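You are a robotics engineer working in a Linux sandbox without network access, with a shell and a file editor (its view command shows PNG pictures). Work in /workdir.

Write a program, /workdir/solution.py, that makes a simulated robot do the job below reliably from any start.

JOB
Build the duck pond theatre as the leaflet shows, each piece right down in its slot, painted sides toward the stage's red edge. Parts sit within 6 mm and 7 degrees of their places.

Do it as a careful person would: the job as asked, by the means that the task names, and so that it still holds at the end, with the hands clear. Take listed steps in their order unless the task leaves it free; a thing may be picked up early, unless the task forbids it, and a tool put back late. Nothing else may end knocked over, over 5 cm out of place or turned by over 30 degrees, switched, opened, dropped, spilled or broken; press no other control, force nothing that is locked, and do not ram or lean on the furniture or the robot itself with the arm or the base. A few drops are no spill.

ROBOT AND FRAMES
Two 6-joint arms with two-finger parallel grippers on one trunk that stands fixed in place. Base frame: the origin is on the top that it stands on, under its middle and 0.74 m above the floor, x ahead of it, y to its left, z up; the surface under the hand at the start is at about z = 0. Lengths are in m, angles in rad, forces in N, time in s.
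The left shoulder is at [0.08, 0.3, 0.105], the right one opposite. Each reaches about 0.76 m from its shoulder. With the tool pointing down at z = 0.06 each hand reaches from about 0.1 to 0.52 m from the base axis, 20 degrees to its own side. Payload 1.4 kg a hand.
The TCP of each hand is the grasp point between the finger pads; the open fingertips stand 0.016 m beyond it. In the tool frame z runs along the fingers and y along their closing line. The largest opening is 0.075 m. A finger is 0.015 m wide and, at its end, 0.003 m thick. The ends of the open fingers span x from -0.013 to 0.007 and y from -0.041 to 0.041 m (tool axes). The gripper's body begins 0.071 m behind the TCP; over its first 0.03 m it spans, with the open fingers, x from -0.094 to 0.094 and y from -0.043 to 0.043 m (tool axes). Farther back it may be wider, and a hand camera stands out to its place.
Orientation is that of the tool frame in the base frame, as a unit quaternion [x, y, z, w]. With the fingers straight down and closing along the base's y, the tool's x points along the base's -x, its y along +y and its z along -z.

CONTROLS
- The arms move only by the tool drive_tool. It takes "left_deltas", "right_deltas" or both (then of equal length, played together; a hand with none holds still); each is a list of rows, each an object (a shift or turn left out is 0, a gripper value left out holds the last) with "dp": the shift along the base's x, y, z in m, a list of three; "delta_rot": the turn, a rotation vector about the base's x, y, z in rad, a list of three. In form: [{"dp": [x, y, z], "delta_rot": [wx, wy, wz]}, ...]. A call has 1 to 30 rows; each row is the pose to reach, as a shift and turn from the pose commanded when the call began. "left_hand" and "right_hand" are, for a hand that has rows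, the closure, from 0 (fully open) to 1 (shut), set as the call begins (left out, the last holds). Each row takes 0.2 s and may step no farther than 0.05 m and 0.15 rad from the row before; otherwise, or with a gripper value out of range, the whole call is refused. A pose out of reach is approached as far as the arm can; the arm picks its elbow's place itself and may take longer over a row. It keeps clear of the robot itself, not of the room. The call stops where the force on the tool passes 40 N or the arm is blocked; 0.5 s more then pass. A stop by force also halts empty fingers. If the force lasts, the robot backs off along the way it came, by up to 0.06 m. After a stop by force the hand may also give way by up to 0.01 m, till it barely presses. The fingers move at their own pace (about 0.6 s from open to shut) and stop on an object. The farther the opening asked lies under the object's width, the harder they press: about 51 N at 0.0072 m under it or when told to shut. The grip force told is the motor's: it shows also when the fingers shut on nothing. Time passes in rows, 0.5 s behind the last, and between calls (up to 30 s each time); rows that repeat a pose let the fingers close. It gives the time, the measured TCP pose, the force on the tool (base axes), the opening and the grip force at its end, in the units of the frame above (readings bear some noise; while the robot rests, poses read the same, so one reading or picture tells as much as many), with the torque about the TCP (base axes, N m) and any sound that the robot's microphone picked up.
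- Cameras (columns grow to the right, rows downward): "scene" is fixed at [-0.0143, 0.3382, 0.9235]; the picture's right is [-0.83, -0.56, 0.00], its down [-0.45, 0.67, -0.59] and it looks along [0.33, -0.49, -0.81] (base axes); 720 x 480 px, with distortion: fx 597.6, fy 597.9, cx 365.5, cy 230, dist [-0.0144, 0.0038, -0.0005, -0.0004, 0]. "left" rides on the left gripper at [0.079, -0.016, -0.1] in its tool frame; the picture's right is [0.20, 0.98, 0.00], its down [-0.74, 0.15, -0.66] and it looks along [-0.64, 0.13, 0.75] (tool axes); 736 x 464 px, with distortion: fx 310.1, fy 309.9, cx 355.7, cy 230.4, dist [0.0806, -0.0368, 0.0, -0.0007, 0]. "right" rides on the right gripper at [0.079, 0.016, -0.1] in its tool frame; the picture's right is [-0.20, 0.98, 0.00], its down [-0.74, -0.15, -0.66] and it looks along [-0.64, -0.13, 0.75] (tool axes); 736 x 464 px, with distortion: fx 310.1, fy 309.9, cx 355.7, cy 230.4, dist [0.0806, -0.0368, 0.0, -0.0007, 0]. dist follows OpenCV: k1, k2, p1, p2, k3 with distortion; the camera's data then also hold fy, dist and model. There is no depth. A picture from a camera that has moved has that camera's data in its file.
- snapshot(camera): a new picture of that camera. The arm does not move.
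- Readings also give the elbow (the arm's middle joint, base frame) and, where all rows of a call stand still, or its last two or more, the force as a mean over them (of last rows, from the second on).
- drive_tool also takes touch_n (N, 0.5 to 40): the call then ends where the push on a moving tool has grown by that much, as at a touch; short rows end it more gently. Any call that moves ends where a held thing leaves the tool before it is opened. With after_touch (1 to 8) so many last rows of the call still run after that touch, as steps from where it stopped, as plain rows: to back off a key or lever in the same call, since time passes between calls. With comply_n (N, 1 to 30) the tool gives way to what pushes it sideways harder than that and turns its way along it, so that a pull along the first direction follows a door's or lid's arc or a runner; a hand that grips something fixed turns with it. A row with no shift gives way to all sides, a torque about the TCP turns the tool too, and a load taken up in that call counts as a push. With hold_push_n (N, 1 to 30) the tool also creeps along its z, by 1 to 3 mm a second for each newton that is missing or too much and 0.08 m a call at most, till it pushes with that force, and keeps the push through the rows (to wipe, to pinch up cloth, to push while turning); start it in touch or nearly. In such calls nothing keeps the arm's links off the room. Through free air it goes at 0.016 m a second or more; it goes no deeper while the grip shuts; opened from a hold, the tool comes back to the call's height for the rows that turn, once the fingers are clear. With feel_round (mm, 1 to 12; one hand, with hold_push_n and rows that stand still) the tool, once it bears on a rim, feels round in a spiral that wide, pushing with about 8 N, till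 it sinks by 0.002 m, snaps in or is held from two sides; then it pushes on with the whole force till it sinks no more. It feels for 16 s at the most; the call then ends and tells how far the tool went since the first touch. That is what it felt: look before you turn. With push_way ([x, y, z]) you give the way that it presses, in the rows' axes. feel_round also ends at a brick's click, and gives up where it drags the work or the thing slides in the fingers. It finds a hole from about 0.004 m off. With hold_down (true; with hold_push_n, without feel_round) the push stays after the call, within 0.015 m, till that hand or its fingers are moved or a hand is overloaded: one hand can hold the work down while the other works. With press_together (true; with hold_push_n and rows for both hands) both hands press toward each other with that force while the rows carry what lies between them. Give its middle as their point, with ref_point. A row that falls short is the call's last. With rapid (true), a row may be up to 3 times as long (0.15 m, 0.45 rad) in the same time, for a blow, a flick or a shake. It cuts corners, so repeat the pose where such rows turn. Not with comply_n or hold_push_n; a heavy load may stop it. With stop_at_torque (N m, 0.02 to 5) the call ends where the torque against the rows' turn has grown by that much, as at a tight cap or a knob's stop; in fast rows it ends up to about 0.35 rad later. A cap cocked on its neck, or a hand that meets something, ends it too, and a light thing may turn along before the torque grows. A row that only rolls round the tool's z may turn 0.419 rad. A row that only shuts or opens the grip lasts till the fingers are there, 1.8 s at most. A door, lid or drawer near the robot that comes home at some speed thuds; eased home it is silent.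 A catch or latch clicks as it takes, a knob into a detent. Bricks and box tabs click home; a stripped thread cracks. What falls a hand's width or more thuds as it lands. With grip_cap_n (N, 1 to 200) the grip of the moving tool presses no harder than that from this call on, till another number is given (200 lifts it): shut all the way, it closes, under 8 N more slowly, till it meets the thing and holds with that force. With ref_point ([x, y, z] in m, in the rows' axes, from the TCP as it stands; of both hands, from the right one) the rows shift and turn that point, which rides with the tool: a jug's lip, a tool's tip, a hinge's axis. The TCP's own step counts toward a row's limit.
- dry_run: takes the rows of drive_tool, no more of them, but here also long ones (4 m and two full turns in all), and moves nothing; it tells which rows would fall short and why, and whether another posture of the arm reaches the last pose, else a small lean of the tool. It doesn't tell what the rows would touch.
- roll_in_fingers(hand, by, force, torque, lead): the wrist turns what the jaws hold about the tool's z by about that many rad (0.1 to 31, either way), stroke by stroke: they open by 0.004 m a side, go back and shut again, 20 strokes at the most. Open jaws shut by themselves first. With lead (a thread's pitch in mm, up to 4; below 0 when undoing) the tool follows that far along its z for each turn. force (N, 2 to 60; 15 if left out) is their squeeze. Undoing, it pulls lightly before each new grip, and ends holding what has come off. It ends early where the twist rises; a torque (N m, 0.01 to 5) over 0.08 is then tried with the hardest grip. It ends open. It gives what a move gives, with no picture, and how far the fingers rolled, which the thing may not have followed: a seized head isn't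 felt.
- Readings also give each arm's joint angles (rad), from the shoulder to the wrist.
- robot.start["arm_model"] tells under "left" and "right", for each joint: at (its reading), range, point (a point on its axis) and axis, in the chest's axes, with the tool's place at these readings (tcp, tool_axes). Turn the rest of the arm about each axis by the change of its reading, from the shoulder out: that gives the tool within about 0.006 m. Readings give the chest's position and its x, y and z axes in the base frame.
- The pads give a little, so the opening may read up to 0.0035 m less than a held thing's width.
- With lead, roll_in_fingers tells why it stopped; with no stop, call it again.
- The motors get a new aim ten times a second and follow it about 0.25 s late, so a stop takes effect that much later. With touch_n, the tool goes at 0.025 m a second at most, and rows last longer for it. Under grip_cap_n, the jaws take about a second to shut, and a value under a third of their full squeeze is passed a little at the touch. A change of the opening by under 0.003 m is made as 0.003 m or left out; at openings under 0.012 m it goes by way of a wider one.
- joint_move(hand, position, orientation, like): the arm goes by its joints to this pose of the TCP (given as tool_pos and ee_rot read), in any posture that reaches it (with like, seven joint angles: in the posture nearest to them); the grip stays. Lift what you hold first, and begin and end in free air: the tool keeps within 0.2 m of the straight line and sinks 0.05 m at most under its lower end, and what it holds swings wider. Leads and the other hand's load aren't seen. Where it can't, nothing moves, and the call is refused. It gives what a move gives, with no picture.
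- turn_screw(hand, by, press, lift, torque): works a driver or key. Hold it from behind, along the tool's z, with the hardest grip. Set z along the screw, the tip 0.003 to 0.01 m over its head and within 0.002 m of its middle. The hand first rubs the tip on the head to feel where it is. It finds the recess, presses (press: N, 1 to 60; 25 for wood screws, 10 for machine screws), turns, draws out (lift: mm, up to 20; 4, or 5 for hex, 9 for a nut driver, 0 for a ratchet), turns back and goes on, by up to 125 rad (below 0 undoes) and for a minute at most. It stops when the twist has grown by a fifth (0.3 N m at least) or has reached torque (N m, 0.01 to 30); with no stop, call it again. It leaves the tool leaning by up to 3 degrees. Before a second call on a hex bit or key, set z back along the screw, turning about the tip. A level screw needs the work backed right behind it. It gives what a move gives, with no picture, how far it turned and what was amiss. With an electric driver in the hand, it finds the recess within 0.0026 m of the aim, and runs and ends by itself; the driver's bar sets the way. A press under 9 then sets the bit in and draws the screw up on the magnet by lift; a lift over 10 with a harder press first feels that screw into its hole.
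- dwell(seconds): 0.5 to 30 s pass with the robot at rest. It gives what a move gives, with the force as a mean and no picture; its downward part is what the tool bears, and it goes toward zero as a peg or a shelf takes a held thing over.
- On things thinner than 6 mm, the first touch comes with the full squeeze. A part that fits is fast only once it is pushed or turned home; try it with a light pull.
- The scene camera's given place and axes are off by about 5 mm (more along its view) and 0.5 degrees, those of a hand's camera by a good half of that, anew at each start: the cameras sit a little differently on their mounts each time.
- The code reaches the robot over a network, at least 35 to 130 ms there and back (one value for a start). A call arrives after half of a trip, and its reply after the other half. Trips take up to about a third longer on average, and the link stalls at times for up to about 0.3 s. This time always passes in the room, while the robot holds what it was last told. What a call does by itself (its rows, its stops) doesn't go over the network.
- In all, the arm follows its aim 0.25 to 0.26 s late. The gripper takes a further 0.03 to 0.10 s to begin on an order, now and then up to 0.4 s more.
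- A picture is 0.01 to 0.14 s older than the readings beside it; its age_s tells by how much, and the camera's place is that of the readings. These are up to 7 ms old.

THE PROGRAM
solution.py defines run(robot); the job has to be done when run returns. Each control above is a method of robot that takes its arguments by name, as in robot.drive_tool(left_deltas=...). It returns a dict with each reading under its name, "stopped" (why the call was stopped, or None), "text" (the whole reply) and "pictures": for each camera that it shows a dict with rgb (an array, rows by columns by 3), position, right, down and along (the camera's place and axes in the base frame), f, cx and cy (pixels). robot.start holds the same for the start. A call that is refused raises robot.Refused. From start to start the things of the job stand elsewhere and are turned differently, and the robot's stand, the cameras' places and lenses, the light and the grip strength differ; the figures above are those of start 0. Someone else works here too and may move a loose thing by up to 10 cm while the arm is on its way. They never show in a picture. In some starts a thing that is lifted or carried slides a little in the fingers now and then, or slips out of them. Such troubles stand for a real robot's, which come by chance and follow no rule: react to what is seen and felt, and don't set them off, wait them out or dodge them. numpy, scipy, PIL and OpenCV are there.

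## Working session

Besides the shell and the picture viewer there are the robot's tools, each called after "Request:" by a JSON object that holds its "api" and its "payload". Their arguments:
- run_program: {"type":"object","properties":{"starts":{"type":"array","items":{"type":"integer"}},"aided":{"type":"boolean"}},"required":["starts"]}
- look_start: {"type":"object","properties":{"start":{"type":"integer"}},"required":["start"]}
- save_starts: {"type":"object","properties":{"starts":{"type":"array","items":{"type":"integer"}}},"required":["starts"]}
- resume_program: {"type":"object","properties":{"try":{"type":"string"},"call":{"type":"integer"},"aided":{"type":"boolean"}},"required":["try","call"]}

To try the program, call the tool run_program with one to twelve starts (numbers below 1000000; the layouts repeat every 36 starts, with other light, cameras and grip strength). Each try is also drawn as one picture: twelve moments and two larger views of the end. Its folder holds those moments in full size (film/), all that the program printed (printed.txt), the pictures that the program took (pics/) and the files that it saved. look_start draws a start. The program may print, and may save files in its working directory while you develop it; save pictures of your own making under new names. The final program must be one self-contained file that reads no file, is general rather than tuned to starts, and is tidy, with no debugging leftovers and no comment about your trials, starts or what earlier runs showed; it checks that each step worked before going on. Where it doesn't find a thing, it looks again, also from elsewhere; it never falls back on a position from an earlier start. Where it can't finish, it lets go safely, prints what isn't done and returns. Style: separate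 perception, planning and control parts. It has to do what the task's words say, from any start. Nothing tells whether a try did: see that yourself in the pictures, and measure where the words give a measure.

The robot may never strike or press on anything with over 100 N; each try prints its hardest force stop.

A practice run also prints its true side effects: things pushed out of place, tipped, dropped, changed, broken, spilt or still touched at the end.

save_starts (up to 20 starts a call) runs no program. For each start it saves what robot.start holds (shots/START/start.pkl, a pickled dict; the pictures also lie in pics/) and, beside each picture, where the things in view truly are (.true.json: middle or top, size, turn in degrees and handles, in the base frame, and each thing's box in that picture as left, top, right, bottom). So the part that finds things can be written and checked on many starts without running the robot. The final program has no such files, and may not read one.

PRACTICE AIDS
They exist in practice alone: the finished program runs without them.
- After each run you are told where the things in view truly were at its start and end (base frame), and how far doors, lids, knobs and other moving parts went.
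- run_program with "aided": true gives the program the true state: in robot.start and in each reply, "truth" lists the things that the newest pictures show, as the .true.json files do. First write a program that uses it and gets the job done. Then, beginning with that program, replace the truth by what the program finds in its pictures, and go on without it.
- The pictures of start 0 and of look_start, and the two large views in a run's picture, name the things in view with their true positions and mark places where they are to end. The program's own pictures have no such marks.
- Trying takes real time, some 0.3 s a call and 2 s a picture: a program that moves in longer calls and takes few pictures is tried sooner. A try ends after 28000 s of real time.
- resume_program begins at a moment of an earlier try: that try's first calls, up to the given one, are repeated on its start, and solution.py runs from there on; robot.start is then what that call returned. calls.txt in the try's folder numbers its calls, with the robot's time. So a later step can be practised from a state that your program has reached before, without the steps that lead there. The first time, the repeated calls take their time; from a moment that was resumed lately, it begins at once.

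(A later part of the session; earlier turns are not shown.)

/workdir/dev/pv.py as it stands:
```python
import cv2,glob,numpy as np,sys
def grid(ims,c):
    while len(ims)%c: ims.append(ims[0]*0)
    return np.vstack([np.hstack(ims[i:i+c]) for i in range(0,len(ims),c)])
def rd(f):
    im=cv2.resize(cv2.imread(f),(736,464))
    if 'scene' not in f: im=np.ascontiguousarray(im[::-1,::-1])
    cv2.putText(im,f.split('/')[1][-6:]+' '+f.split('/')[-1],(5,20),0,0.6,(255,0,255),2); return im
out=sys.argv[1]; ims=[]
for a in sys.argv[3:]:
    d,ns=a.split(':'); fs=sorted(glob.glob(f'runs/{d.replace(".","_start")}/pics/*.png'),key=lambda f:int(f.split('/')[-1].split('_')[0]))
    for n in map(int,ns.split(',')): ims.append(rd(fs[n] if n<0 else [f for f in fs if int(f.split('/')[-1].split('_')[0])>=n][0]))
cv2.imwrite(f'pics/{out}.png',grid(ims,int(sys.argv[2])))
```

```bash
cd /workdir; cat src/p8_control.py; cat dev/rig.py; cat dev/build.py
```

```text
# ======================================================================================
# Control
# ======================================================================================


class Trouble(Exception):
    """A step did not work."""


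def damped_step(rates, wanted, chosen):
    """The step of the chosen joints that comes nearest to the wanted change."""
    rates = rates * chosen
    return np.linalg.solve(rates.T @ rates + 1e-4 * np.eye(6), rates.T @ wanted)


class Arm:
    """Drives one arm. A moving joint trails its command by a lead that grows with its load. A resting joint sticks
    till the command is half as far ahead again, so small steps are made by swings that fade out round the aim."""
    LEAD = np.array([0.0045, 0.003, 0.013, 0.008, 0.008, 0.0085])
    LEAD_PER_LOAD = np.array([0, 0.0018, 0, 0.008, 0.018, 0])
    BIAS = np.array([0, -0.002, -0.002, -0.0023, -0.0007, 0])
    SWINGS = np.repeat([1.9, -1.7, 1.5, -1.3, 1.1, -0.9], 2)
    SHOULDER = np.eye(6)[1]

    def __init__(self, robot, hand, belief):
        self.robot, self.hand, self.belief, self.chain = robot, hand, belief, CHAINS[hand]
        belief.note(robot.start)
        self.command, self.adrift, self.way_back = self.reading, True, []
        self.extra = {way: np.zeros(6) for way in (1, 0, -1)}

    @property
    def reading(self):
        return self.belief.readings[self.hand]

    @property
    def gap(self):
        return self.belief.gaps[self.hand]

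    @property
    def tool(self):
        return self.belief.tool(self.hand)

    def _friction(self, q):
        return self.LEAD + self.LEAD_PER_LOAD * np.abs(self.chain.load(q))

    def _lead(self, q, ways):
        return self.BIAS + ways * self._friction(q) + np.abs(ways) * np.where(ways > 0, self.extra[1], self.extra[-1])

    def _learn(self, ways):
        """Corrects the leads of the joints that have just moved freely these ways."""
        surprise = self.command - self.reading - self._lead(self.reading, ways)
        for way in (1, -1):
            self.extra[way] += 0.4 * np.where(ways == way, np.clip(surprise, -0.006, 0.006), 0)

    def anchor(self):
        """Makes the present pose the commanded one, which the robot does not tell. Near the other arm it may refuse."""
        q = np.clip(self.reading, self.chain.LOW + 0.01, self.chain.HIGH - 0.01)
        tool = self.chain.tool(q)
        with contextlib.suppress(self.robot.Refused):
            self.belief.note(self.robot.joint_move(
                hand=self.hand, position=tool[:3, 3].tolist(), like=np.insert(q, 2, 0).tolist(),
                orientation=Rotation.from_matrix(tool[:3, :3]).as_quat().tolist()))
            self.command, self.adrift = q, False

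    def send(self, commands, **options):
        """Plays commanded joint angles, one set a row; a step that is too long for a row takes several."""
        rows = [self.command]
        for q in np.clip(commands, self.chain.LOW + 0.004, self.chain.HIGH - 0.004):
            step = difference(self.chain.tool(q), self.chain.tool(rows[-1]))
            count = int(max(np.linalg.norm(step[:3]) / 0.044, np.linalg.norm(step[3:]) / 0.135)) + 1
            rows += list(np.linspace(rows[-1], q, count + 1)[1:])
        for first in range(1, len(rows), 30):
            part, origin = rows[first:first + 30], self.chain.tool(self.command)
            steps = [difference(tool, origin) for tool in self.chain.tool(part)]
            deltas = [{"dp": step[:3].tolist(), "delta_rot": step[3:].tolist()} for step in steps]
            reply = self.robot.drive_tool(**{self.hand + "_deltas": deltas}, **options)
            self.belief.note(reply)
            if reply["stopped"] or "out of reach" in reply["text"]:
                self.command, self.adrift = self.reading, True
                self.way_back = rows[np.linalg.norm(np.array(rows) - self.reading, axis=1).argmin()::-1]
                raise Trouble("the %s arm stopped: %s" % (self.hand, reply["stopped"] or "out of reach"))
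            self.command = part[-1]

    def back_off(self):
        """After a stop, goes back a little along the way it came."""
        rows, self.way_back = self.way_back, []
        here = self.chain.tool(self.reading)[:3, 3]
        rows = list(itertools.takewhile(lambda q: np.linalg.norm(self.chain.tool(q)[:3, 3] - here) < 0.05, rows))
        if rows:
            self.send(rows)

    def grip(self, gap, rows=4, force=200):
        closure = float(np.clip(1 - gap / WIDEST_GAP, 0, 1))
        self.send([self.command] * rows, grip_cap_n=force, **{self.hand + "_hand": closure})

    def travel(self, space, path):
        """Follows a path of true joint angles, slowly where there is little room."""
        self.extra = {way: 0.6 * extra for way, extra in self.extra.items()}
        rows = []
        for a, b in zip(path, path[1:]):
            q = np.linspace(a, b, 60)
            tools = self.chain.tool(q)
            shift = np.linalg.norm(np.diff(tools[:, :3, 3], axis=0), axis=1)
            swing = np.linalg.norm(np.diff(tools[:, :3, :3], axis=0), axis=(1, 2)) / np.sqrt(2)
            pace = np.clip(0.9 * minimum_filter1d(space.clearance(q), 9)[1:], 0.007, 0.032)
            times = np.r_[0, np.cumsum(np.maximum(shift, 0.26 * swing) / pace)]
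            marks = np.interp(np.linspace(0, times[-1], int(times[-1]) + 2)[1:], times, np.linspace(0, 1, 60))
            q, ways = a + (b - a) * np.r_[marks, 1, 1][:, None], np.sign(b - a)
            rows += list(q - self.belief.joint_errors(self.hand, q, ways) + self._lead(q, ways))
        self.send(rows + rows[-1:])
        self.belief.ways[self.hand] = ways

    def glide(self, tool, pace=0.006):
        """Moves the tool in a straight line to a pose in the board's frame. Tells the ways of the joints that slid."""
        start, before = self.tool, self.reading
        step = difference(tool, start)
        count = int(max(np.linalg.norm(step[:3]), 0.2 * np.linalg.norm(step[3:])) / pace) + 1
        line = np.array([nudged(start, step * part) for part in np.linspace(0, 1, count + 1)])
        path = self.chain.solve(inverse(self.belief.stand(self.hand)) @ line)
        if np.isnan(path).any():
            raise Trouble("the %s arm does not reach" % self.hand)
        ways, rows = self.belief.ways[self.hand].copy(), []
        moving = np.abs(path - path[0]).max(0) > 0.15 * self._friction(before)
        for last, q in zip(path, path[1:]):
            ways = np.where(moving & (np.abs(q - last) > 1e-4), np.sign(q - last), ways)
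            aim = q - self.belief.joint_errors(self.hand, q - (path[0] - before), ways)
            rows.append(np.where(moving, aim + self._lead(aim, np.sign(ways)), before + self.BIAS))
        self.send([rows[0] - 0.8 * moving * (path[1] - path[0])] + rows + rows[-1:] * 2)
        return np.where(moving & (ways * (self.reading - before) > 0.004), np.sign(ways), 0)

    def rates(self, point):
        """How a frame that rides with the tool shifts and turns with each joint, in the board's frame."""
        q, stand = self.belief.joints(self.hand), self.belief.stand(self.hand)
        moved = stand @ self.chain.tool(q + 1e-5 * np.eye(6)) @ point
        return np.array([difference(frame, self.tool @ point) for frame in moved]).T / 1e-5

    def trim(self, aim, weights, point=np.eye(4)):
        """One correction of a frame that rides with the tool: a glide if it is far from the aim, else a small step
        by as few joints as serve."""
        miss = difference(self.tool @ point, aim)
        if np.linalg.norm(weights @ miss) > 0.006:
            self._learn(self.glide(aim @ inverse(point)))
            SAY("settle", difference(self.tool @ point, aim), "glide")
            return
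        rates, friction, wanted = self.rates(point), self._friction(self.reading), -weights @ miss
        weighted = weights @ rates
        scatter = np.square(0.16 * friction * np.linalg.norm(weighted, axis=0)) + (0.005 * friction) ** 2
        steps = [damped_step(weighted, wanted, np.array(chosen)) for chosen in itertools.product((0, 1), repeat=6)][1:]
        step = min(steps, key=lambda s: np.square(weighted @ s - wanted).sum() + scatter[s != 0].sum() + 3e-4 * s @ s)
        swing = (step != 0) * friction * np.where(np.abs(rates[2]) > 0.1, np.sign(rates[2]), np.sign(step))
        ways = np.where(step == 0, self.belief.ways[self.hand], 0)
        middle = self.belief.joints(self.hand) + step - self.belief.joint_errors(self.hand, self.reading, ways)
        self.send(middle + self.BIAS + (step != 0) * self.extra[0] + np.r_[self.SWINGS, 0][:, None] * swing)
        self.extra[0] += 0.4 * (step != 0) * np.clip(middle - self.reading, -0.005, 0.005)
        self.belief.shake(self.hand, ways, step != 0)
        SAY("settle", difference(self.tool @ point, aim), "%.2f>%.2f" % (np.linalg.norm(wanted) / MM, np.linalg.norm(weights @ difference(self.tool @ point, aim)) / MM), step / MM)

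    def settle(self, aim, weights, tolerance, tries):
        for _ in range(tries):
            if np.linalg.norm(weights @ difference(self.tool, aim)) > tolerance:
                self.trim(aim, weights)

    def plunge(self, angle):
        """Lowers the tool by the shoulder alone, so that it keeps to one arc however the joint slips."""
        rest, lead = self.reading + self.BIAS, self._friction(self.reading)
        self.send(rest + self.SHOULDER * (lead + angle * np.array([0, 0.4, 0.7, 1, 1])[:, None]))
"""dev harness: logs calls, draws fits"""
import lib
from lib import *
import traceback
class Spy:
    def __init__(s,robot): s.r=robot; s.Refused=robot.Refused; s.start=robot.start; s.n=0; s.log=[]; s.last=robot.start; s.b=None; s.t=0; s.pics={}
    def __getattr__(s,name):
        def call(**kw):
            t=time.time(); r=getattr(s.r,name)(**kw); s.n+=1; s.t+=time.time()-t
            if name!='snapshot':
                s.last=r
                if r.get('stopped') or 'out of reach' in r['text']: both('!!',s.n,name,r.get('stopped'),[l for l in r['text'].split('\n') if ':' not in l[:24]])
            else:
                s.pics[kw['camera']]=(s.n,r['pictures'][kw['camera']]); os.makedirs('fits',exist_ok=True); cv2.imwrite('fits/%04d.png'%s.n,r['pictures'][kw['camera']]['rgb'][...,::-1],[16,1])
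            s.log.append((name,kw,{k:v for k,v in r.items() if k not in('pictures','text')})); return r
        return call
S=dict(spy=None,views=[],quiet=False)
def log(*a,flush=True):
    with open('full.txt','a') as f: print(*a,file=f)
def both(*a,**k):
    log(*a); print(*a,**k)
lib.print=both
def SAY(tag,*a):
    log('  [%d] %s'%(S['spy'].n,tag),*[np.array2string(x*1000,precision=1) if isinstance(x,np.ndarray) and x.shape==(6,) and i==0 else np.array2string(x,precision=1) if isinstance(x,np.ndarray) else x for i,x in enumerate(a)],flush=True)
def REPORT(fit,attempt):
    spy=S['spy']; v=fit.views[0]; b=spy.b; n=spy.pics[v.camera][0]
    sup=[fit.support(t) for t in fit.targets]; d=(fit.root@fit.state).reshape(-1,6)*1000
    txt='%d %s %s'%(n,v.camera,' '.join('%s:%d/%.2f'%(getattr(t,'name','b')[:5],*x) for t,x in zip(fit.targets,sup)))
    if getattr(fit,'jolts',None): txt+=' J:'+','.join(t.name[:5] for t in fit.jolts)
    log('    look',txt,' '.join(np.array2string(x,precision=1).replace('  ',' ') for x in d))
    os.makedirs('fits',exist_ok=True)
    if not os.path.exists('fits/%04d.jpg'%n): cv2.imwrite('fits/%04d.jpg'%n,draw(v,fit.sets,2,flip=v.camera!='scene',text=txt,hid=True)[...,::-1],[1,75])
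    be=b.belief; pic=spy.pics[v.camera][1]
    S['views'].append(dict(n=n,merit=getattr(fit,'merit',0),camera=v.camera,pose=v.pose.copy(),sup=sup,readings=dict(be.readings),gaps=dict(be.gaps),ways={k:x.copy() for k,x in be.ways.items()},
        commands={h:a.command for h,a in b.arms.items()},pieces={k:p.pose.copy() for k,p in b.world.pieces.items()},stage=b.world.stage.pose.copy(),carriers=dict(be.carriers),targets=[getattr(t,'name',None) for t in fit.targets],
        tools={h:be.tool(h) for h in HANDS} if 'board' in be.blocks else None,pic={k:x for k,x in pic.items() if k!='rgb'}))
lib.SAY=SAY; lib.REPORT=REPORT
def rigged(job):
    def run(robot):
        spy=S['spy']=Spy(robot); t=time.time()
        try:
            spy.b=b=Builder(spy); job(b,spy)
        except Exception: traceback.print_exc(file=sys.stdout)
        finally:
            print('calls',spy.n,'real %.0f'%(time.time()-t),'in calls %.0f'%spy.t,'cpu %.0f'%time.process_time(),'MB',__import__('resource').getrusage(0).ru_maxrss//1024)
            pickle.dump(dict(log=spy.log,views=S['views']),open('log.pkl','wb'))
    return run
def folder(run,st='*'): return sorted(glob.glob('/workdir/runs/%03d_start%s'%(run,st)))[0]
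class Pic(dict):
    def __missing__(s,k):
        if k!='rgb': raise KeyError(k)
        return cv2.imread(s.path)[...,::-1]
def load(run,st='*'):
    f=folder(run,st); d=pickle.load(open(f+'/log.pkl','rb'))
    for v in d['views']:
        if 'rgb' in v['pic']: v['pic']['rgb']=cv2.imdecode(v['pic']['rgb'],1)
        else: v['pic']=Pic(v['pic']); v['pic'].path=f+'/fits/%04d.png'%v['n']
    return d
def checkpoint(b,tag):
    os.makedirs('state',exist_ok=True)
    pickle.dump(dict(belief=b.belief.__dict__,lost={p.name:p.lost for p in b.world.things},arms={h:(a.command,a.extra,a.adrift,a.way_back) for h,a in b.arms.items()}),open('state/%04d.pkl'%S['spy'].n,'wb'))
    log('== [%d] %s t=%.0f cpu=%.0f'%(S['spy'].n,tag,S['spy'].last['time_s'],time.process_time()),flush=True)
    pickle.dump(dict(log=S['spy'].log,views=S['views']),open('log.pkl','wb'))
def restore(b,run,st,n):
    d=pickle.load(open(folder(run,st)+'/state/%04d.pkl'%n,'rb')); b.belief.__dict__.update(d['belief'])
    for p in b.world.things: p.lost=d['lost'][p.name]
    for h,a in b.arms.items(): a.command,a.extra,a.adrift,a.way_back=d['arms'][h]
    b.world.update()
def STEP(b,p):
    S['width']=thickness(p); checkpoint(b,p.name)
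    if S['spy'].n>S.get('limit',900): raise SystemError('call limit')
lib.STEP=STEP
import glob,re,ast,sys
src="\n\n".join(open(f).read().strip()+"\n" for f in sorted(glob.glob("/workdir/src/p*.py")))
tree=ast.parse(src); drop=set()
for node in ast.walk(tree):
    if isinstance(node,ast.Expr) and any(getattr(n,'id','') in('SAY','REPORT','STEP') for n in ast.walk(node)):
        drop|=set(range(node.lineno,node.end_lineno+1))
out="".join(l for k,l in enumerate(src.splitlines(True),1) if k not in drop)
compile(out,'solution','exec'); open(sys.argv[1] if len(sys.argv)>1 else '/workdir/solution.py','w').write(out); print(len(out.splitlines()),'lines')
```

```bash
cd /workdir; python3 dev/pv.py a 2 031.900035:394,397,400,401,409,410; ls runs/031_start900035/pics | grep png | sed -n '175,215p' | tr '\n' ' '; cat dev/sol_full.py | head -30
```

```text
457_left.png 459_left.png 464_left.png 466_left.png 469_left.png 476_left.png 478_left.png 480_left.png 486_left.png 488_left.png 490_left.png 496_left.png 498_left.png 500_left.png 508_left.png 510_left.png 513_left.png 520_left.png 522_left.png 524_left.png 530_left.png 532_left.png 535_left.png 541_left.png 543_left.png 545_left.png 550_left.png 552_left.png 555_left.png 561_left.png 563_left.png 565_left.png 570_left.png 572_left.png 575_left.png 582_left.png 585_left.png 587_left.png 593_left.png 595_left.png 598_left.png import sys; sys.path.insert(0,'/workdir/dev')
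from rig import *
def job(b,spy):
    if b.attempt(b.prepare,tries=3): b.build()
    checkpoint(b,'end'); b.attempt(b.finish,tries=3); print('UNFINISHED',[p.name for p in b.world.unfinished()])
run=rigged(job)
```

View /workdir/pics/a.png

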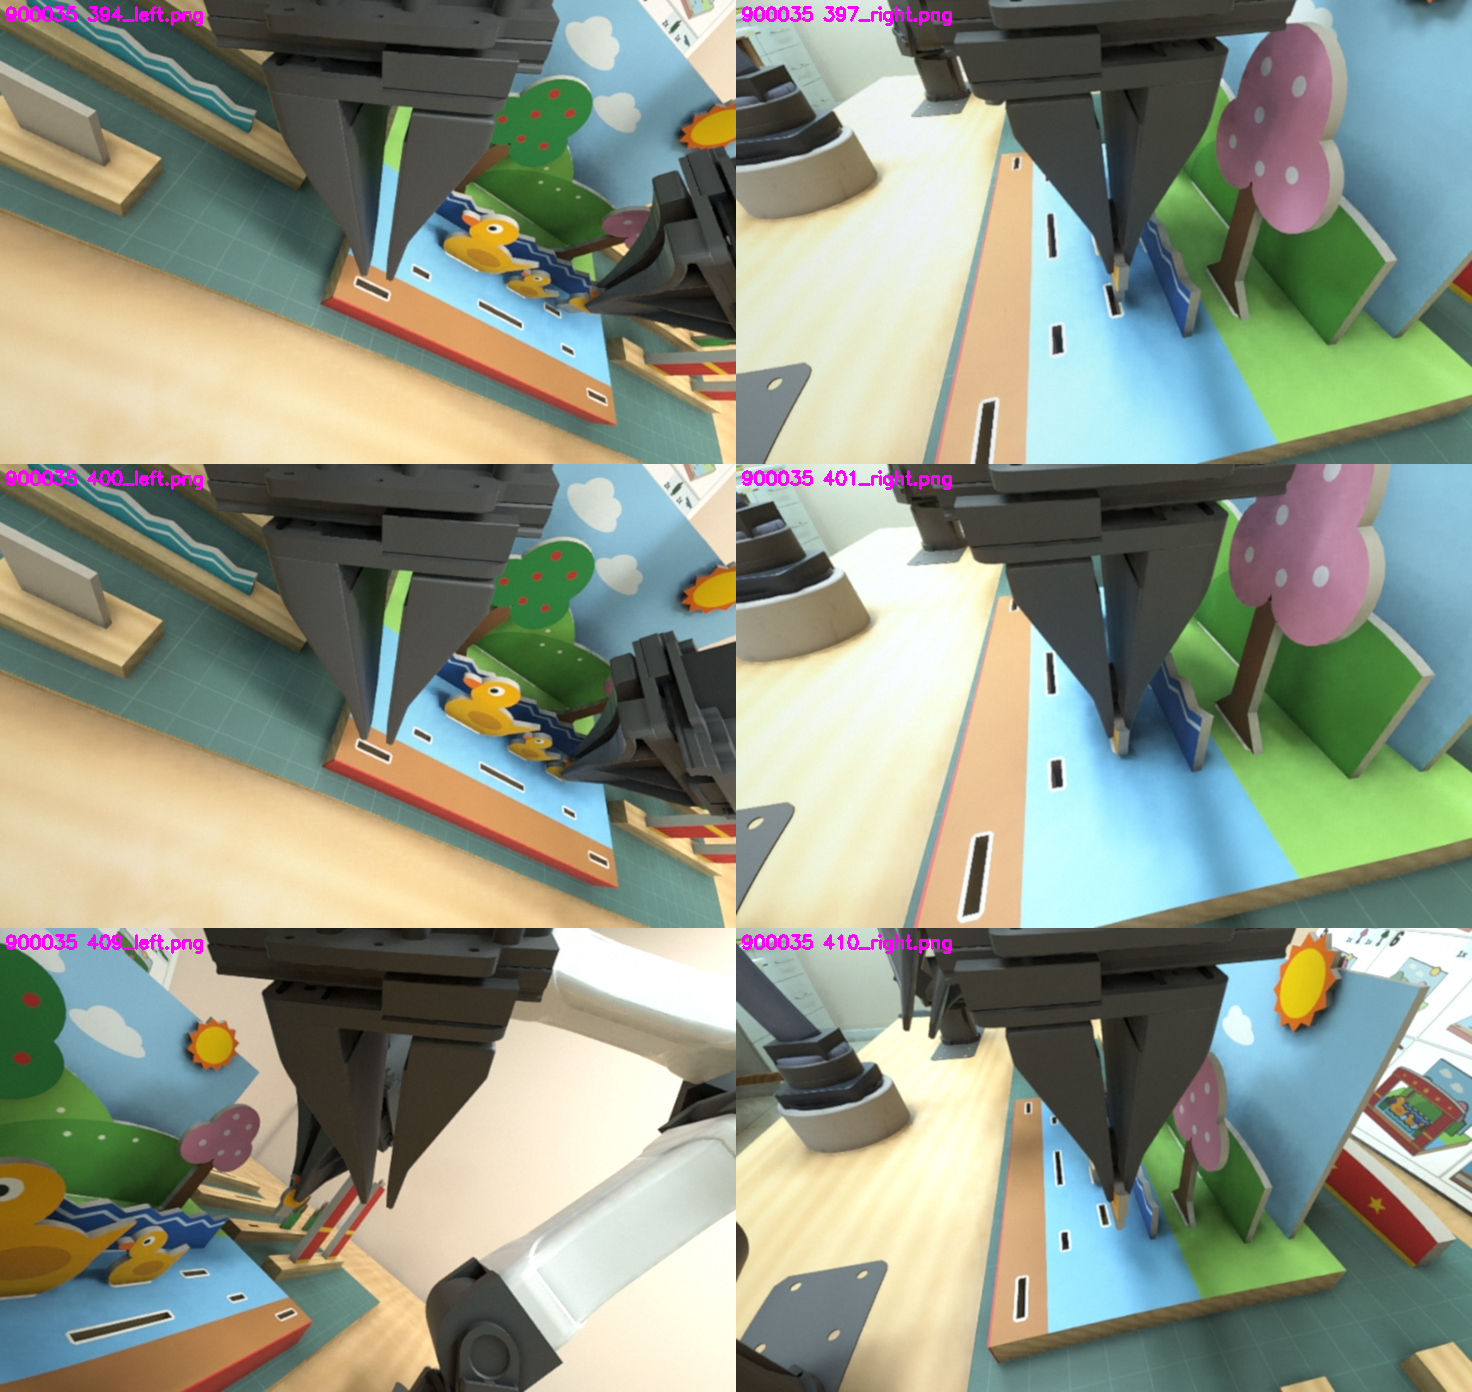

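```bash
cd /workdir; cat src/p4_edges.py
```

```text
# ======================================================================================
# Perception: fitting the model's edges to pictures
# ======================================================================================


def tones(colours):
    """Colours in a space where shade counts for little and hue for much."""
    logs = np.log(colours + np.float32(25))
    return logs - np.float32(0.25) * (logs[..., :1] + logs[..., 1:2] + logs[..., 2:])


class View:
    """A picture, its lens, the pose of its camera in the board's frame, how far off the robot covers each pixel,
    and the fingers as they stood."""

    def __init__(self, picture):
        self.image = np.asarray(picture["rgb"], np.float32)
        self.size = np.array(self.image.shape[1::-1])
        self.focal = np.array([picture["f"], picture.get("fy", picture["f"])])
        self.centre = np.array([picture["cx"], picture["cy"]])
        self.lens = np.array(picture.get("dist", np.zeros(5)), float)
        axes = Rotation.from_matrix(np.c_[picture["right"], picture["down"], picture["along"]]).as_matrix()
        self.told = pose(picture["position"], axes)
        self.pose = self.told.copy()
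        self.cover = np.full(self.image.shape[:2], np.inf, np.float32)
        self.fingers, self._slopes = [], {}

    def pixels(self, local):
        x, y = (local[..., :2] / np.maximum(local[..., 2:], 1e-3)).T
        k1, k2, p1, p2, k3 = self.lens
        r = np.minimum(x * x + y * y, 2.4)
        gain = 1 + r * (k1 + r * (k2 + r * k3))
        bent = np.stack([x * gain + 2 * p1 * x * y + p2 * (r + 2 * x * x),
                         y * gain + 2 * p2 * x * y + p1 * (r + 2 * y * y)]).T
        return bent * self.focal + self.centre

    def project(self, points):
        return self.pixels(carry(inverse(self.pose), points))

    def pixel_rates(self, points):
        """How the points' pixels change as they move, n x 2 x 3."""
        here = self.project(points)
        return np.stack([(self.project(points + step) - here) / 1e-5 for step in np.eye(3) * 1e-5], axis=2)

    def rays(self, pixels):
        matrix = np.array([[self.focal[0], 0, self.centre[0]], [0, self.focal[1], self.centre[1]], [0, 0, 1]])
        flat = cv2.undistortPoints(np.asarray(pixels, float).reshape(-1, 1, 2), matrix, self.lens)[:, 0]
        return unit(np.c_[flat, np.ones(len(flat))]) @ self.pose[:3, :3].T

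    def shows(self, points, border=4):
        local = carry(inverse(self.pose), points)
        pixels = self.pixels(local)
        shown = (local[:, 2] > 0.02) & (pixels > border).all(1) & (pixels < self.size - 1 - border).all(1)
        cells = pixels[shown].astype(int)
        shown[shown] = local[shown, 2] < self.cover[cells[:, 1], cells[:, 0]]
        return shown

    def cover_with(self, centres, radii):
        local = carry(inverse(self.pose), centres)
        for index in np.argsort(-local[:, 2]):
            spot, radius = local[index], radii[index]
            way = unit(spot)
            sideways = unit(np.cross(way, (0.1, 1, 0)))
            rim = spot + 1.1 * radius * ellipse(0, 0, 1) @ np.array([sideways, np.cross(way, sideways)])
            if rim[:, 2].max() > 0.01 and way[2] > 0.15:
                rim[:, 2] = np.maximum(rim[:, 2], 0.01)
                outline = cv2.convexHull(self.pixels(rim).astype(np.int32))
                cv2.fillConvexPoly(self.cover, outline, float(spot[2] - radius))

    def colours(self, pixels):
        grid = np.asarray(pixels, np.float32).reshape(len(pixels), -1, 2)
        found = cv2.remap(self.image, grid[..., 0], grid[..., 1], cv2.INTER_LINEAR, borderMode=cv2.BORDER_REPLICATE)
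        return found.reshape(*np.shape(pixels)[:-1], 3)

    def slopes(self, blur, pixels):
        """Gradients of the tones along columns and rows, scaled so that a step's peak is its height."""
        stride = max(1, int(blur / 2))
        if blur not in self._slopes:
            gradients = np.gradient(cv2.GaussianBlur(tones(self.image), (0, 0), blur), axis=(1, 0))
            self._slopes[blur] = np.float16(np.concatenate(gradients, axis=2)[::stride, ::stride] * 2.5 * blur)
        cells = np.clip(np.rint(pixels / stride).astype(int), 0, (self.size - 1) // stride)
        return np.float32(self._slopes[blur][cells[..., 1], cells[..., 0]])


def floor(origin, rays):
    """Where rays meet the table's plane; far off for those that do not sink."""
    return origin + rays * origin[2] / np.maximum(-rays[:, 2:], 1e-4)


def trace(origin, rays, bodies, shrink=0.0):
    """The distance to the first body along each ray, and the colour expected there."""
    reach = np.full(len(rays), np.inf)
    on_table = (np.abs(floor(origin, rays)[:, :2]) < TABLE_REACH * MM).all(1)
    colours = np.where(on_table[:, None], TABLE, WALL).astype(float)
    for body in bodies:
        start, ways = carry(inverse(body.pose), origin), rays @ body.pose[:3, :3]
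        middle, radius = (body.shape.low + body.shape.high) / 2, np.linalg.norm(body.shape.high - body.shape.low) / 2
        offset = middle - start
        near = np.flatnonzero(offset @ offset - np.maximum(ways @ offset, 0) ** 2 < (radius + MM) ** 2)
        for solid in body.shape.solids if len(near) else ():
            hit, distance, colour = solid.cast(start, ways[near], shrink, body.pose[2, :3])
            nearer = distance < reach[near[hit]]
            hit = near[hit[nearer]]
            reach[hit], colours[hit] = distance[nearer], colour[nearer]
    return reach, colours


class Edges:
    """The edge points of a body that a view should show, with the step in tone expected across each."""
    LEAST_STEP = 0.12

    def __init__(self, view, body, scene, pitch=4.0):
        self.view, self.body = view, body
        shape, eye = body.shape, view.pose[:3, 3]
        points = carry(body.pose, shape.points)
        first, second = np.einsum("nfc,nc->fn", shape.facets, unit(shape.points - carry(inverse(body.pose), eye)))
        grazed = (first != 0) & (second == 0) & (first > -0.16)
        chosen = np.flatnonzero(view.shows(points) & (first * second <= 0) & ~grazed)
        along = view.project(points[chosen] + shape.directions[chosen] @ body.pose[:3, :3].T * shape.SPACING)
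        along -= view.project(points[chosen])
        dense = shape.rank[chosen] < np.linalg.norm(along, axis=1) / pitch
        for finger in view.fingers:
            dense &= finger.shape.distance(carry(inverse(finger.pose), points[chosen])) > 1.5 * MM
        chosen, along = chosen[dense], unit(along[dense])
        lengths = np.linalg.norm(points[chosen] - eye, axis=1)
        clear = trace(eye, unit(points[chosen] - eye), scene, 0.3 * MM)[0] > lengths - 0.5 * MM
        chosen, along, lengths = chosen[clear], along[clear], lengths[clear]
        normals, steps = np.c_[-along[:, 1], along[:, 0]], np.zeros((len(chosen), 3))
        if len(chosen):
            pixels = view.project(points[chosen])
            sides = tones(trace(eye, view.rays(np.r_[pixels + 1.3 * normals, pixels - 1.3 * normals]), scene)[1])
            steps = sides[:len(chosen)] - sides[len(chosen):]
        strong = np.linalg.norm(steps, axis=1) > self.LEAST_STEP
        self.index, self.normals = chosen[strong], normals[strong]
        self.heights, self.tints = np.linalg.norm(steps[strong], axis=1), unit(steps[strong])
        self.tolerances = np.hypot(0.9, 0.25 * MM * view.focal[0] / lengths[strong])
        self.found = self.strengths = self.misses = self.clarity = None

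    def __len__(self):
        return len(self.index)

    def points(self):
        return carry(self.body.pose, self.body.shape.points[self.index])

    def search(self, span, most=4):
        """Finds the likeliest real edges along each point's normal, within span pixels."""
        offsets = np.arange(-span - 1, span + 1.01, 0.5)
        pixels = self.view.project(self.points())
        line = pixels[:, None] + offsets[:, None] * self.normals[:, None]
        along = np.c_[self.normals[:, 1], -self.normals[:, 0]][:, None]
        profile = sum(self.view.colours(line + side * along) for side in (-1, 0, 1)) / 3
        close = profile[:, np.abs(offsets) <= 1.5]
        bright, unglared = (close.max((1, 2)) - 40) / 50, (250 - close.min((1, 2))) / 25
        self.clarity = np.clip([bright, unglared, (self.heights - 0.1) / 0.15], 0, 1).prod(0)
        plain, steps = (p[:, 3:] + p[:, 2:-1] - p[:, 1:-2] - p[:, :-3] for p in (profile, tones(profile)))
        sizes = np.linalg.norm(steps, axis=2)
        matching = np.einsum("nkc,nc->nk", steps, self.tints) / (sizes + 1e-6)
        plain = np.linalg.norm(plain - 0.5 * plain.mean(2, keepdims=True), axis=2)
        response = np.where(matching > 0.3, np.sqrt(np.abs(matching)) * plain, 0)
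        before, here, after = response[:, :-2], response[:, 1:-1], response[:, 2:]
        peak = (here >= before) & (here > after) & (before > 0) & (after > 0)
        strength = np.clip((sizes[:, 1:-1] - 0.02) / (0.3 * self.heights[:, None] + 0.03), 0, 1)
        strength *= peak * np.clip(1.4 * matching[:, 1:-1], 0, 1)
        places = offsets[2:-3] + 0.25 + 0.25 * (before - after) / np.minimum(before - 2 * here + after, -1e-6)
        best = np.argsort(-strength + 0.01 * np.abs(offsets[2:-3]), axis=1)[:, :most]
        self.strengths = np.take_along_axis(strength, best, 1)
        places = np.where(self.strengths > 0, np.take_along_axis(places, best, 1), 0)
        self.found = places + (pixels * self.normals).sum(1)[:, None]

    def weigh(self, width):
        """Each point's distance to its best edge at this width of doubt, and its weight."""
        gaps = self.found - (self.view.project(self.points()) * self.normals).sum(1)[:, None]
        weights = self.strengths / (1 + (gaps / width) ** 2) ** 2
        best = weights.argmax(1)[:, None]
        gaps, strengths = np.take_along_axis(gaps, best, 1)[:, 0], np.take_along_axis(self.strengths, best, 1)[:, 0]
        self.misses = np.where(strengths > 0.2, np.abs(gaps) / self.tolerances, np.inf)
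        return gaps, weights.max(1)


class Fit:
    """Moves the loose cameras and bodies, within their joint covariance, till the model's edges meet the pictures'."""
    NOISE, GOOD = 0.9, 0.55

    def __init__(self, views, targets, scene, loose, covariance):
        self.views, self.targets, self.scene, self.loose = views, targets, scene, loose
        self.start = [thing.pose.copy() for thing in loose]
        values, vectors = np.linalg.eigh(covariance)
        kept = values > 1e-14
        self.root = vectors[:, kept] * np.sqrt(values[kept])
        self.state = np.zeros(kept.sum())
        self.information = np.eye(kept.sum())
        self.sets = []

    def _place(self, state):
        self.state = state
        for thing, start, step in zip(self.loose, self.start, (self.root @ state).reshape(-1, 6)):
            thing.pose = nudged(start, step)

    def _sample(self, pitch):
        sets = (Edges(view, body, self.scene + view.fingers, pitch) for view in self.views for body in self.targets)
        self.sets = [edges for edges in sets if len(edges)]

    def _rates(self, edges):
        points = edges.points()
        rates = edges.view.pixel_rates(points)
        full = np.zeros((len(points), 2, len(self.root)))
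        for place, thing in enumerate(self.loose):
            sign = 1 if thing is edges.body else -1 if thing is edges.view else 0
            if sign:
                arms = (points - thing.pose[:3, 3])[:, None]
                full[:, :, 6 * place:6 * place + 6] = sign * np.concatenate([rates, np.cross(arms, rates)], axis=2)
        return full @ self.root

    def hunt(self, rng, draws=500):
        """A random search that narrows down on the best overlap of the edges, from blurred to sharp."""
        width = np.eye(len(self.state)) * 1.3
        for _ in range(9):
            self._sample(9.0)
            if not self.sets:
                return
            rates = [self._rates(edges) for edges in self.sets]
            doubts = [np.linalg.norm(np.einsum("nc,ncp->np", edges.normals, rate) @ width, axis=1)
                      for edges, rate in zip(self.sets, rates)]
            doubt = max(np.percentile(each, 75) * min(1, len(each) / 10) for each in doubts)
            if doubt < 1.6:
                return
            blur = min((1.5, 2.5, 4.0, 7.0), key=lambda b: abs(b - 0.35 * doubt))
            centre = np.zeros(len(self.state))
            for _ in range(2):
                steps = centre + rng.standard_normal((draws, len(self.state))) @ width.T
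                steps[0] = centre
                scores = self._overlap(rates, doubts, steps, blur, rng) - 0.002 * np.square(self.state + steps).sum(1)
                best = steps[np.argsort(-scores)[:draws // 25]]
                weights = np.linspace(1, 0.1, len(best)) ** 3
                centre = weights @ best / weights.sum()
                width = np.linalg.cholesky(0.7 * np.cov(best.T).reshape(width.shape) + 0.18 * width @ width.T)
            self._place(self.state + centre)

    def _overlap(self, rates, doubts, steps, blur, rng):
        """How well the edges meet those of the pictures after each step, judged mainly by those that are in doubt."""
        total, count, shares = np.zeros(len(steps)), 0, [np.minimum(doubt / (2 * blur), 1) ** 2 for doubt in doubts]
        for edges, rate, share in zip(self.sets, rates, shares):
            some = rng.random(len(edges)) < share * min(1, 350 / sum(map(np.sum, shares)))
            view = edges.view
            pixels = view.project(edges.points()[some]) + np.einsum("ncp,sp->snc", rate[some], steps)
            pattern = (edges.normals[some, :, None] * edges.tints[some, None]).reshape(-1, 6)
            slopes = view.slopes(blur, pixels)
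            match = np.einsum("snk,nk->sn", slopes, pattern)
            match = np.maximum(match, 0) ** 2 / (np.linalg.norm(slopes, axis=2) + 1e-6)
            total += np.tanh(match / (0.4 * edges.heights[some] + 0.04)).sum(1)
            count += some.sum()
        return total / max(count, 1)

    def refine(self, stages=((7, (4.0, 2.5, 1.6)), (3, (1.2, 0.8, 0.8)))):
        for span, widths in stages:
            self._sample(4.0)
            for edges in self.sets:
                edges.search(span)
            across = [np.einsum("nc,ncp->np", edges.normals, self._rates(edges)) for edges in self.sets]
            for width in np.repeat(widths, 2):
                self.information, pull = np.eye(len(self.state)), -self.state
                for edges, rates in zip(self.sets, across):
                    gaps, weights = edges.weigh(width)
                    weighted = rates.T * weights / max(self.NOISE, width) ** 2
                    self.information = self.information + weighted @ rates
                    pull = pull + weighted @ gaps
                self._place(self.state + np.linalg.solve(self.information, pull))
        for edges in self.sets:
            edges.weigh(1.0)
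        return self

    def covariance(self):
        return self.root @ np.linalg.solve(self.information, self.root.T)

    def support(self, body=None, view=None):
        """How many edge points should show clearly, and the share that lie on a real edge."""
        sets = [edges for edges in self.sets if body in (None, edges.body) and view in (None, edges.view)]
        count = sum(edges.clarity.sum() for edges in sets)
        return count, float(sum(edges.clarity[edges.misses < 1].sum() for edges in sets) / max(count, 1))

    def lead(self, body=None, view=None):
        """How many more of them lie on a real edge than a good fit needs."""
        count, share = self.support(body, view)
        return count * (share - self.GOOD)
```

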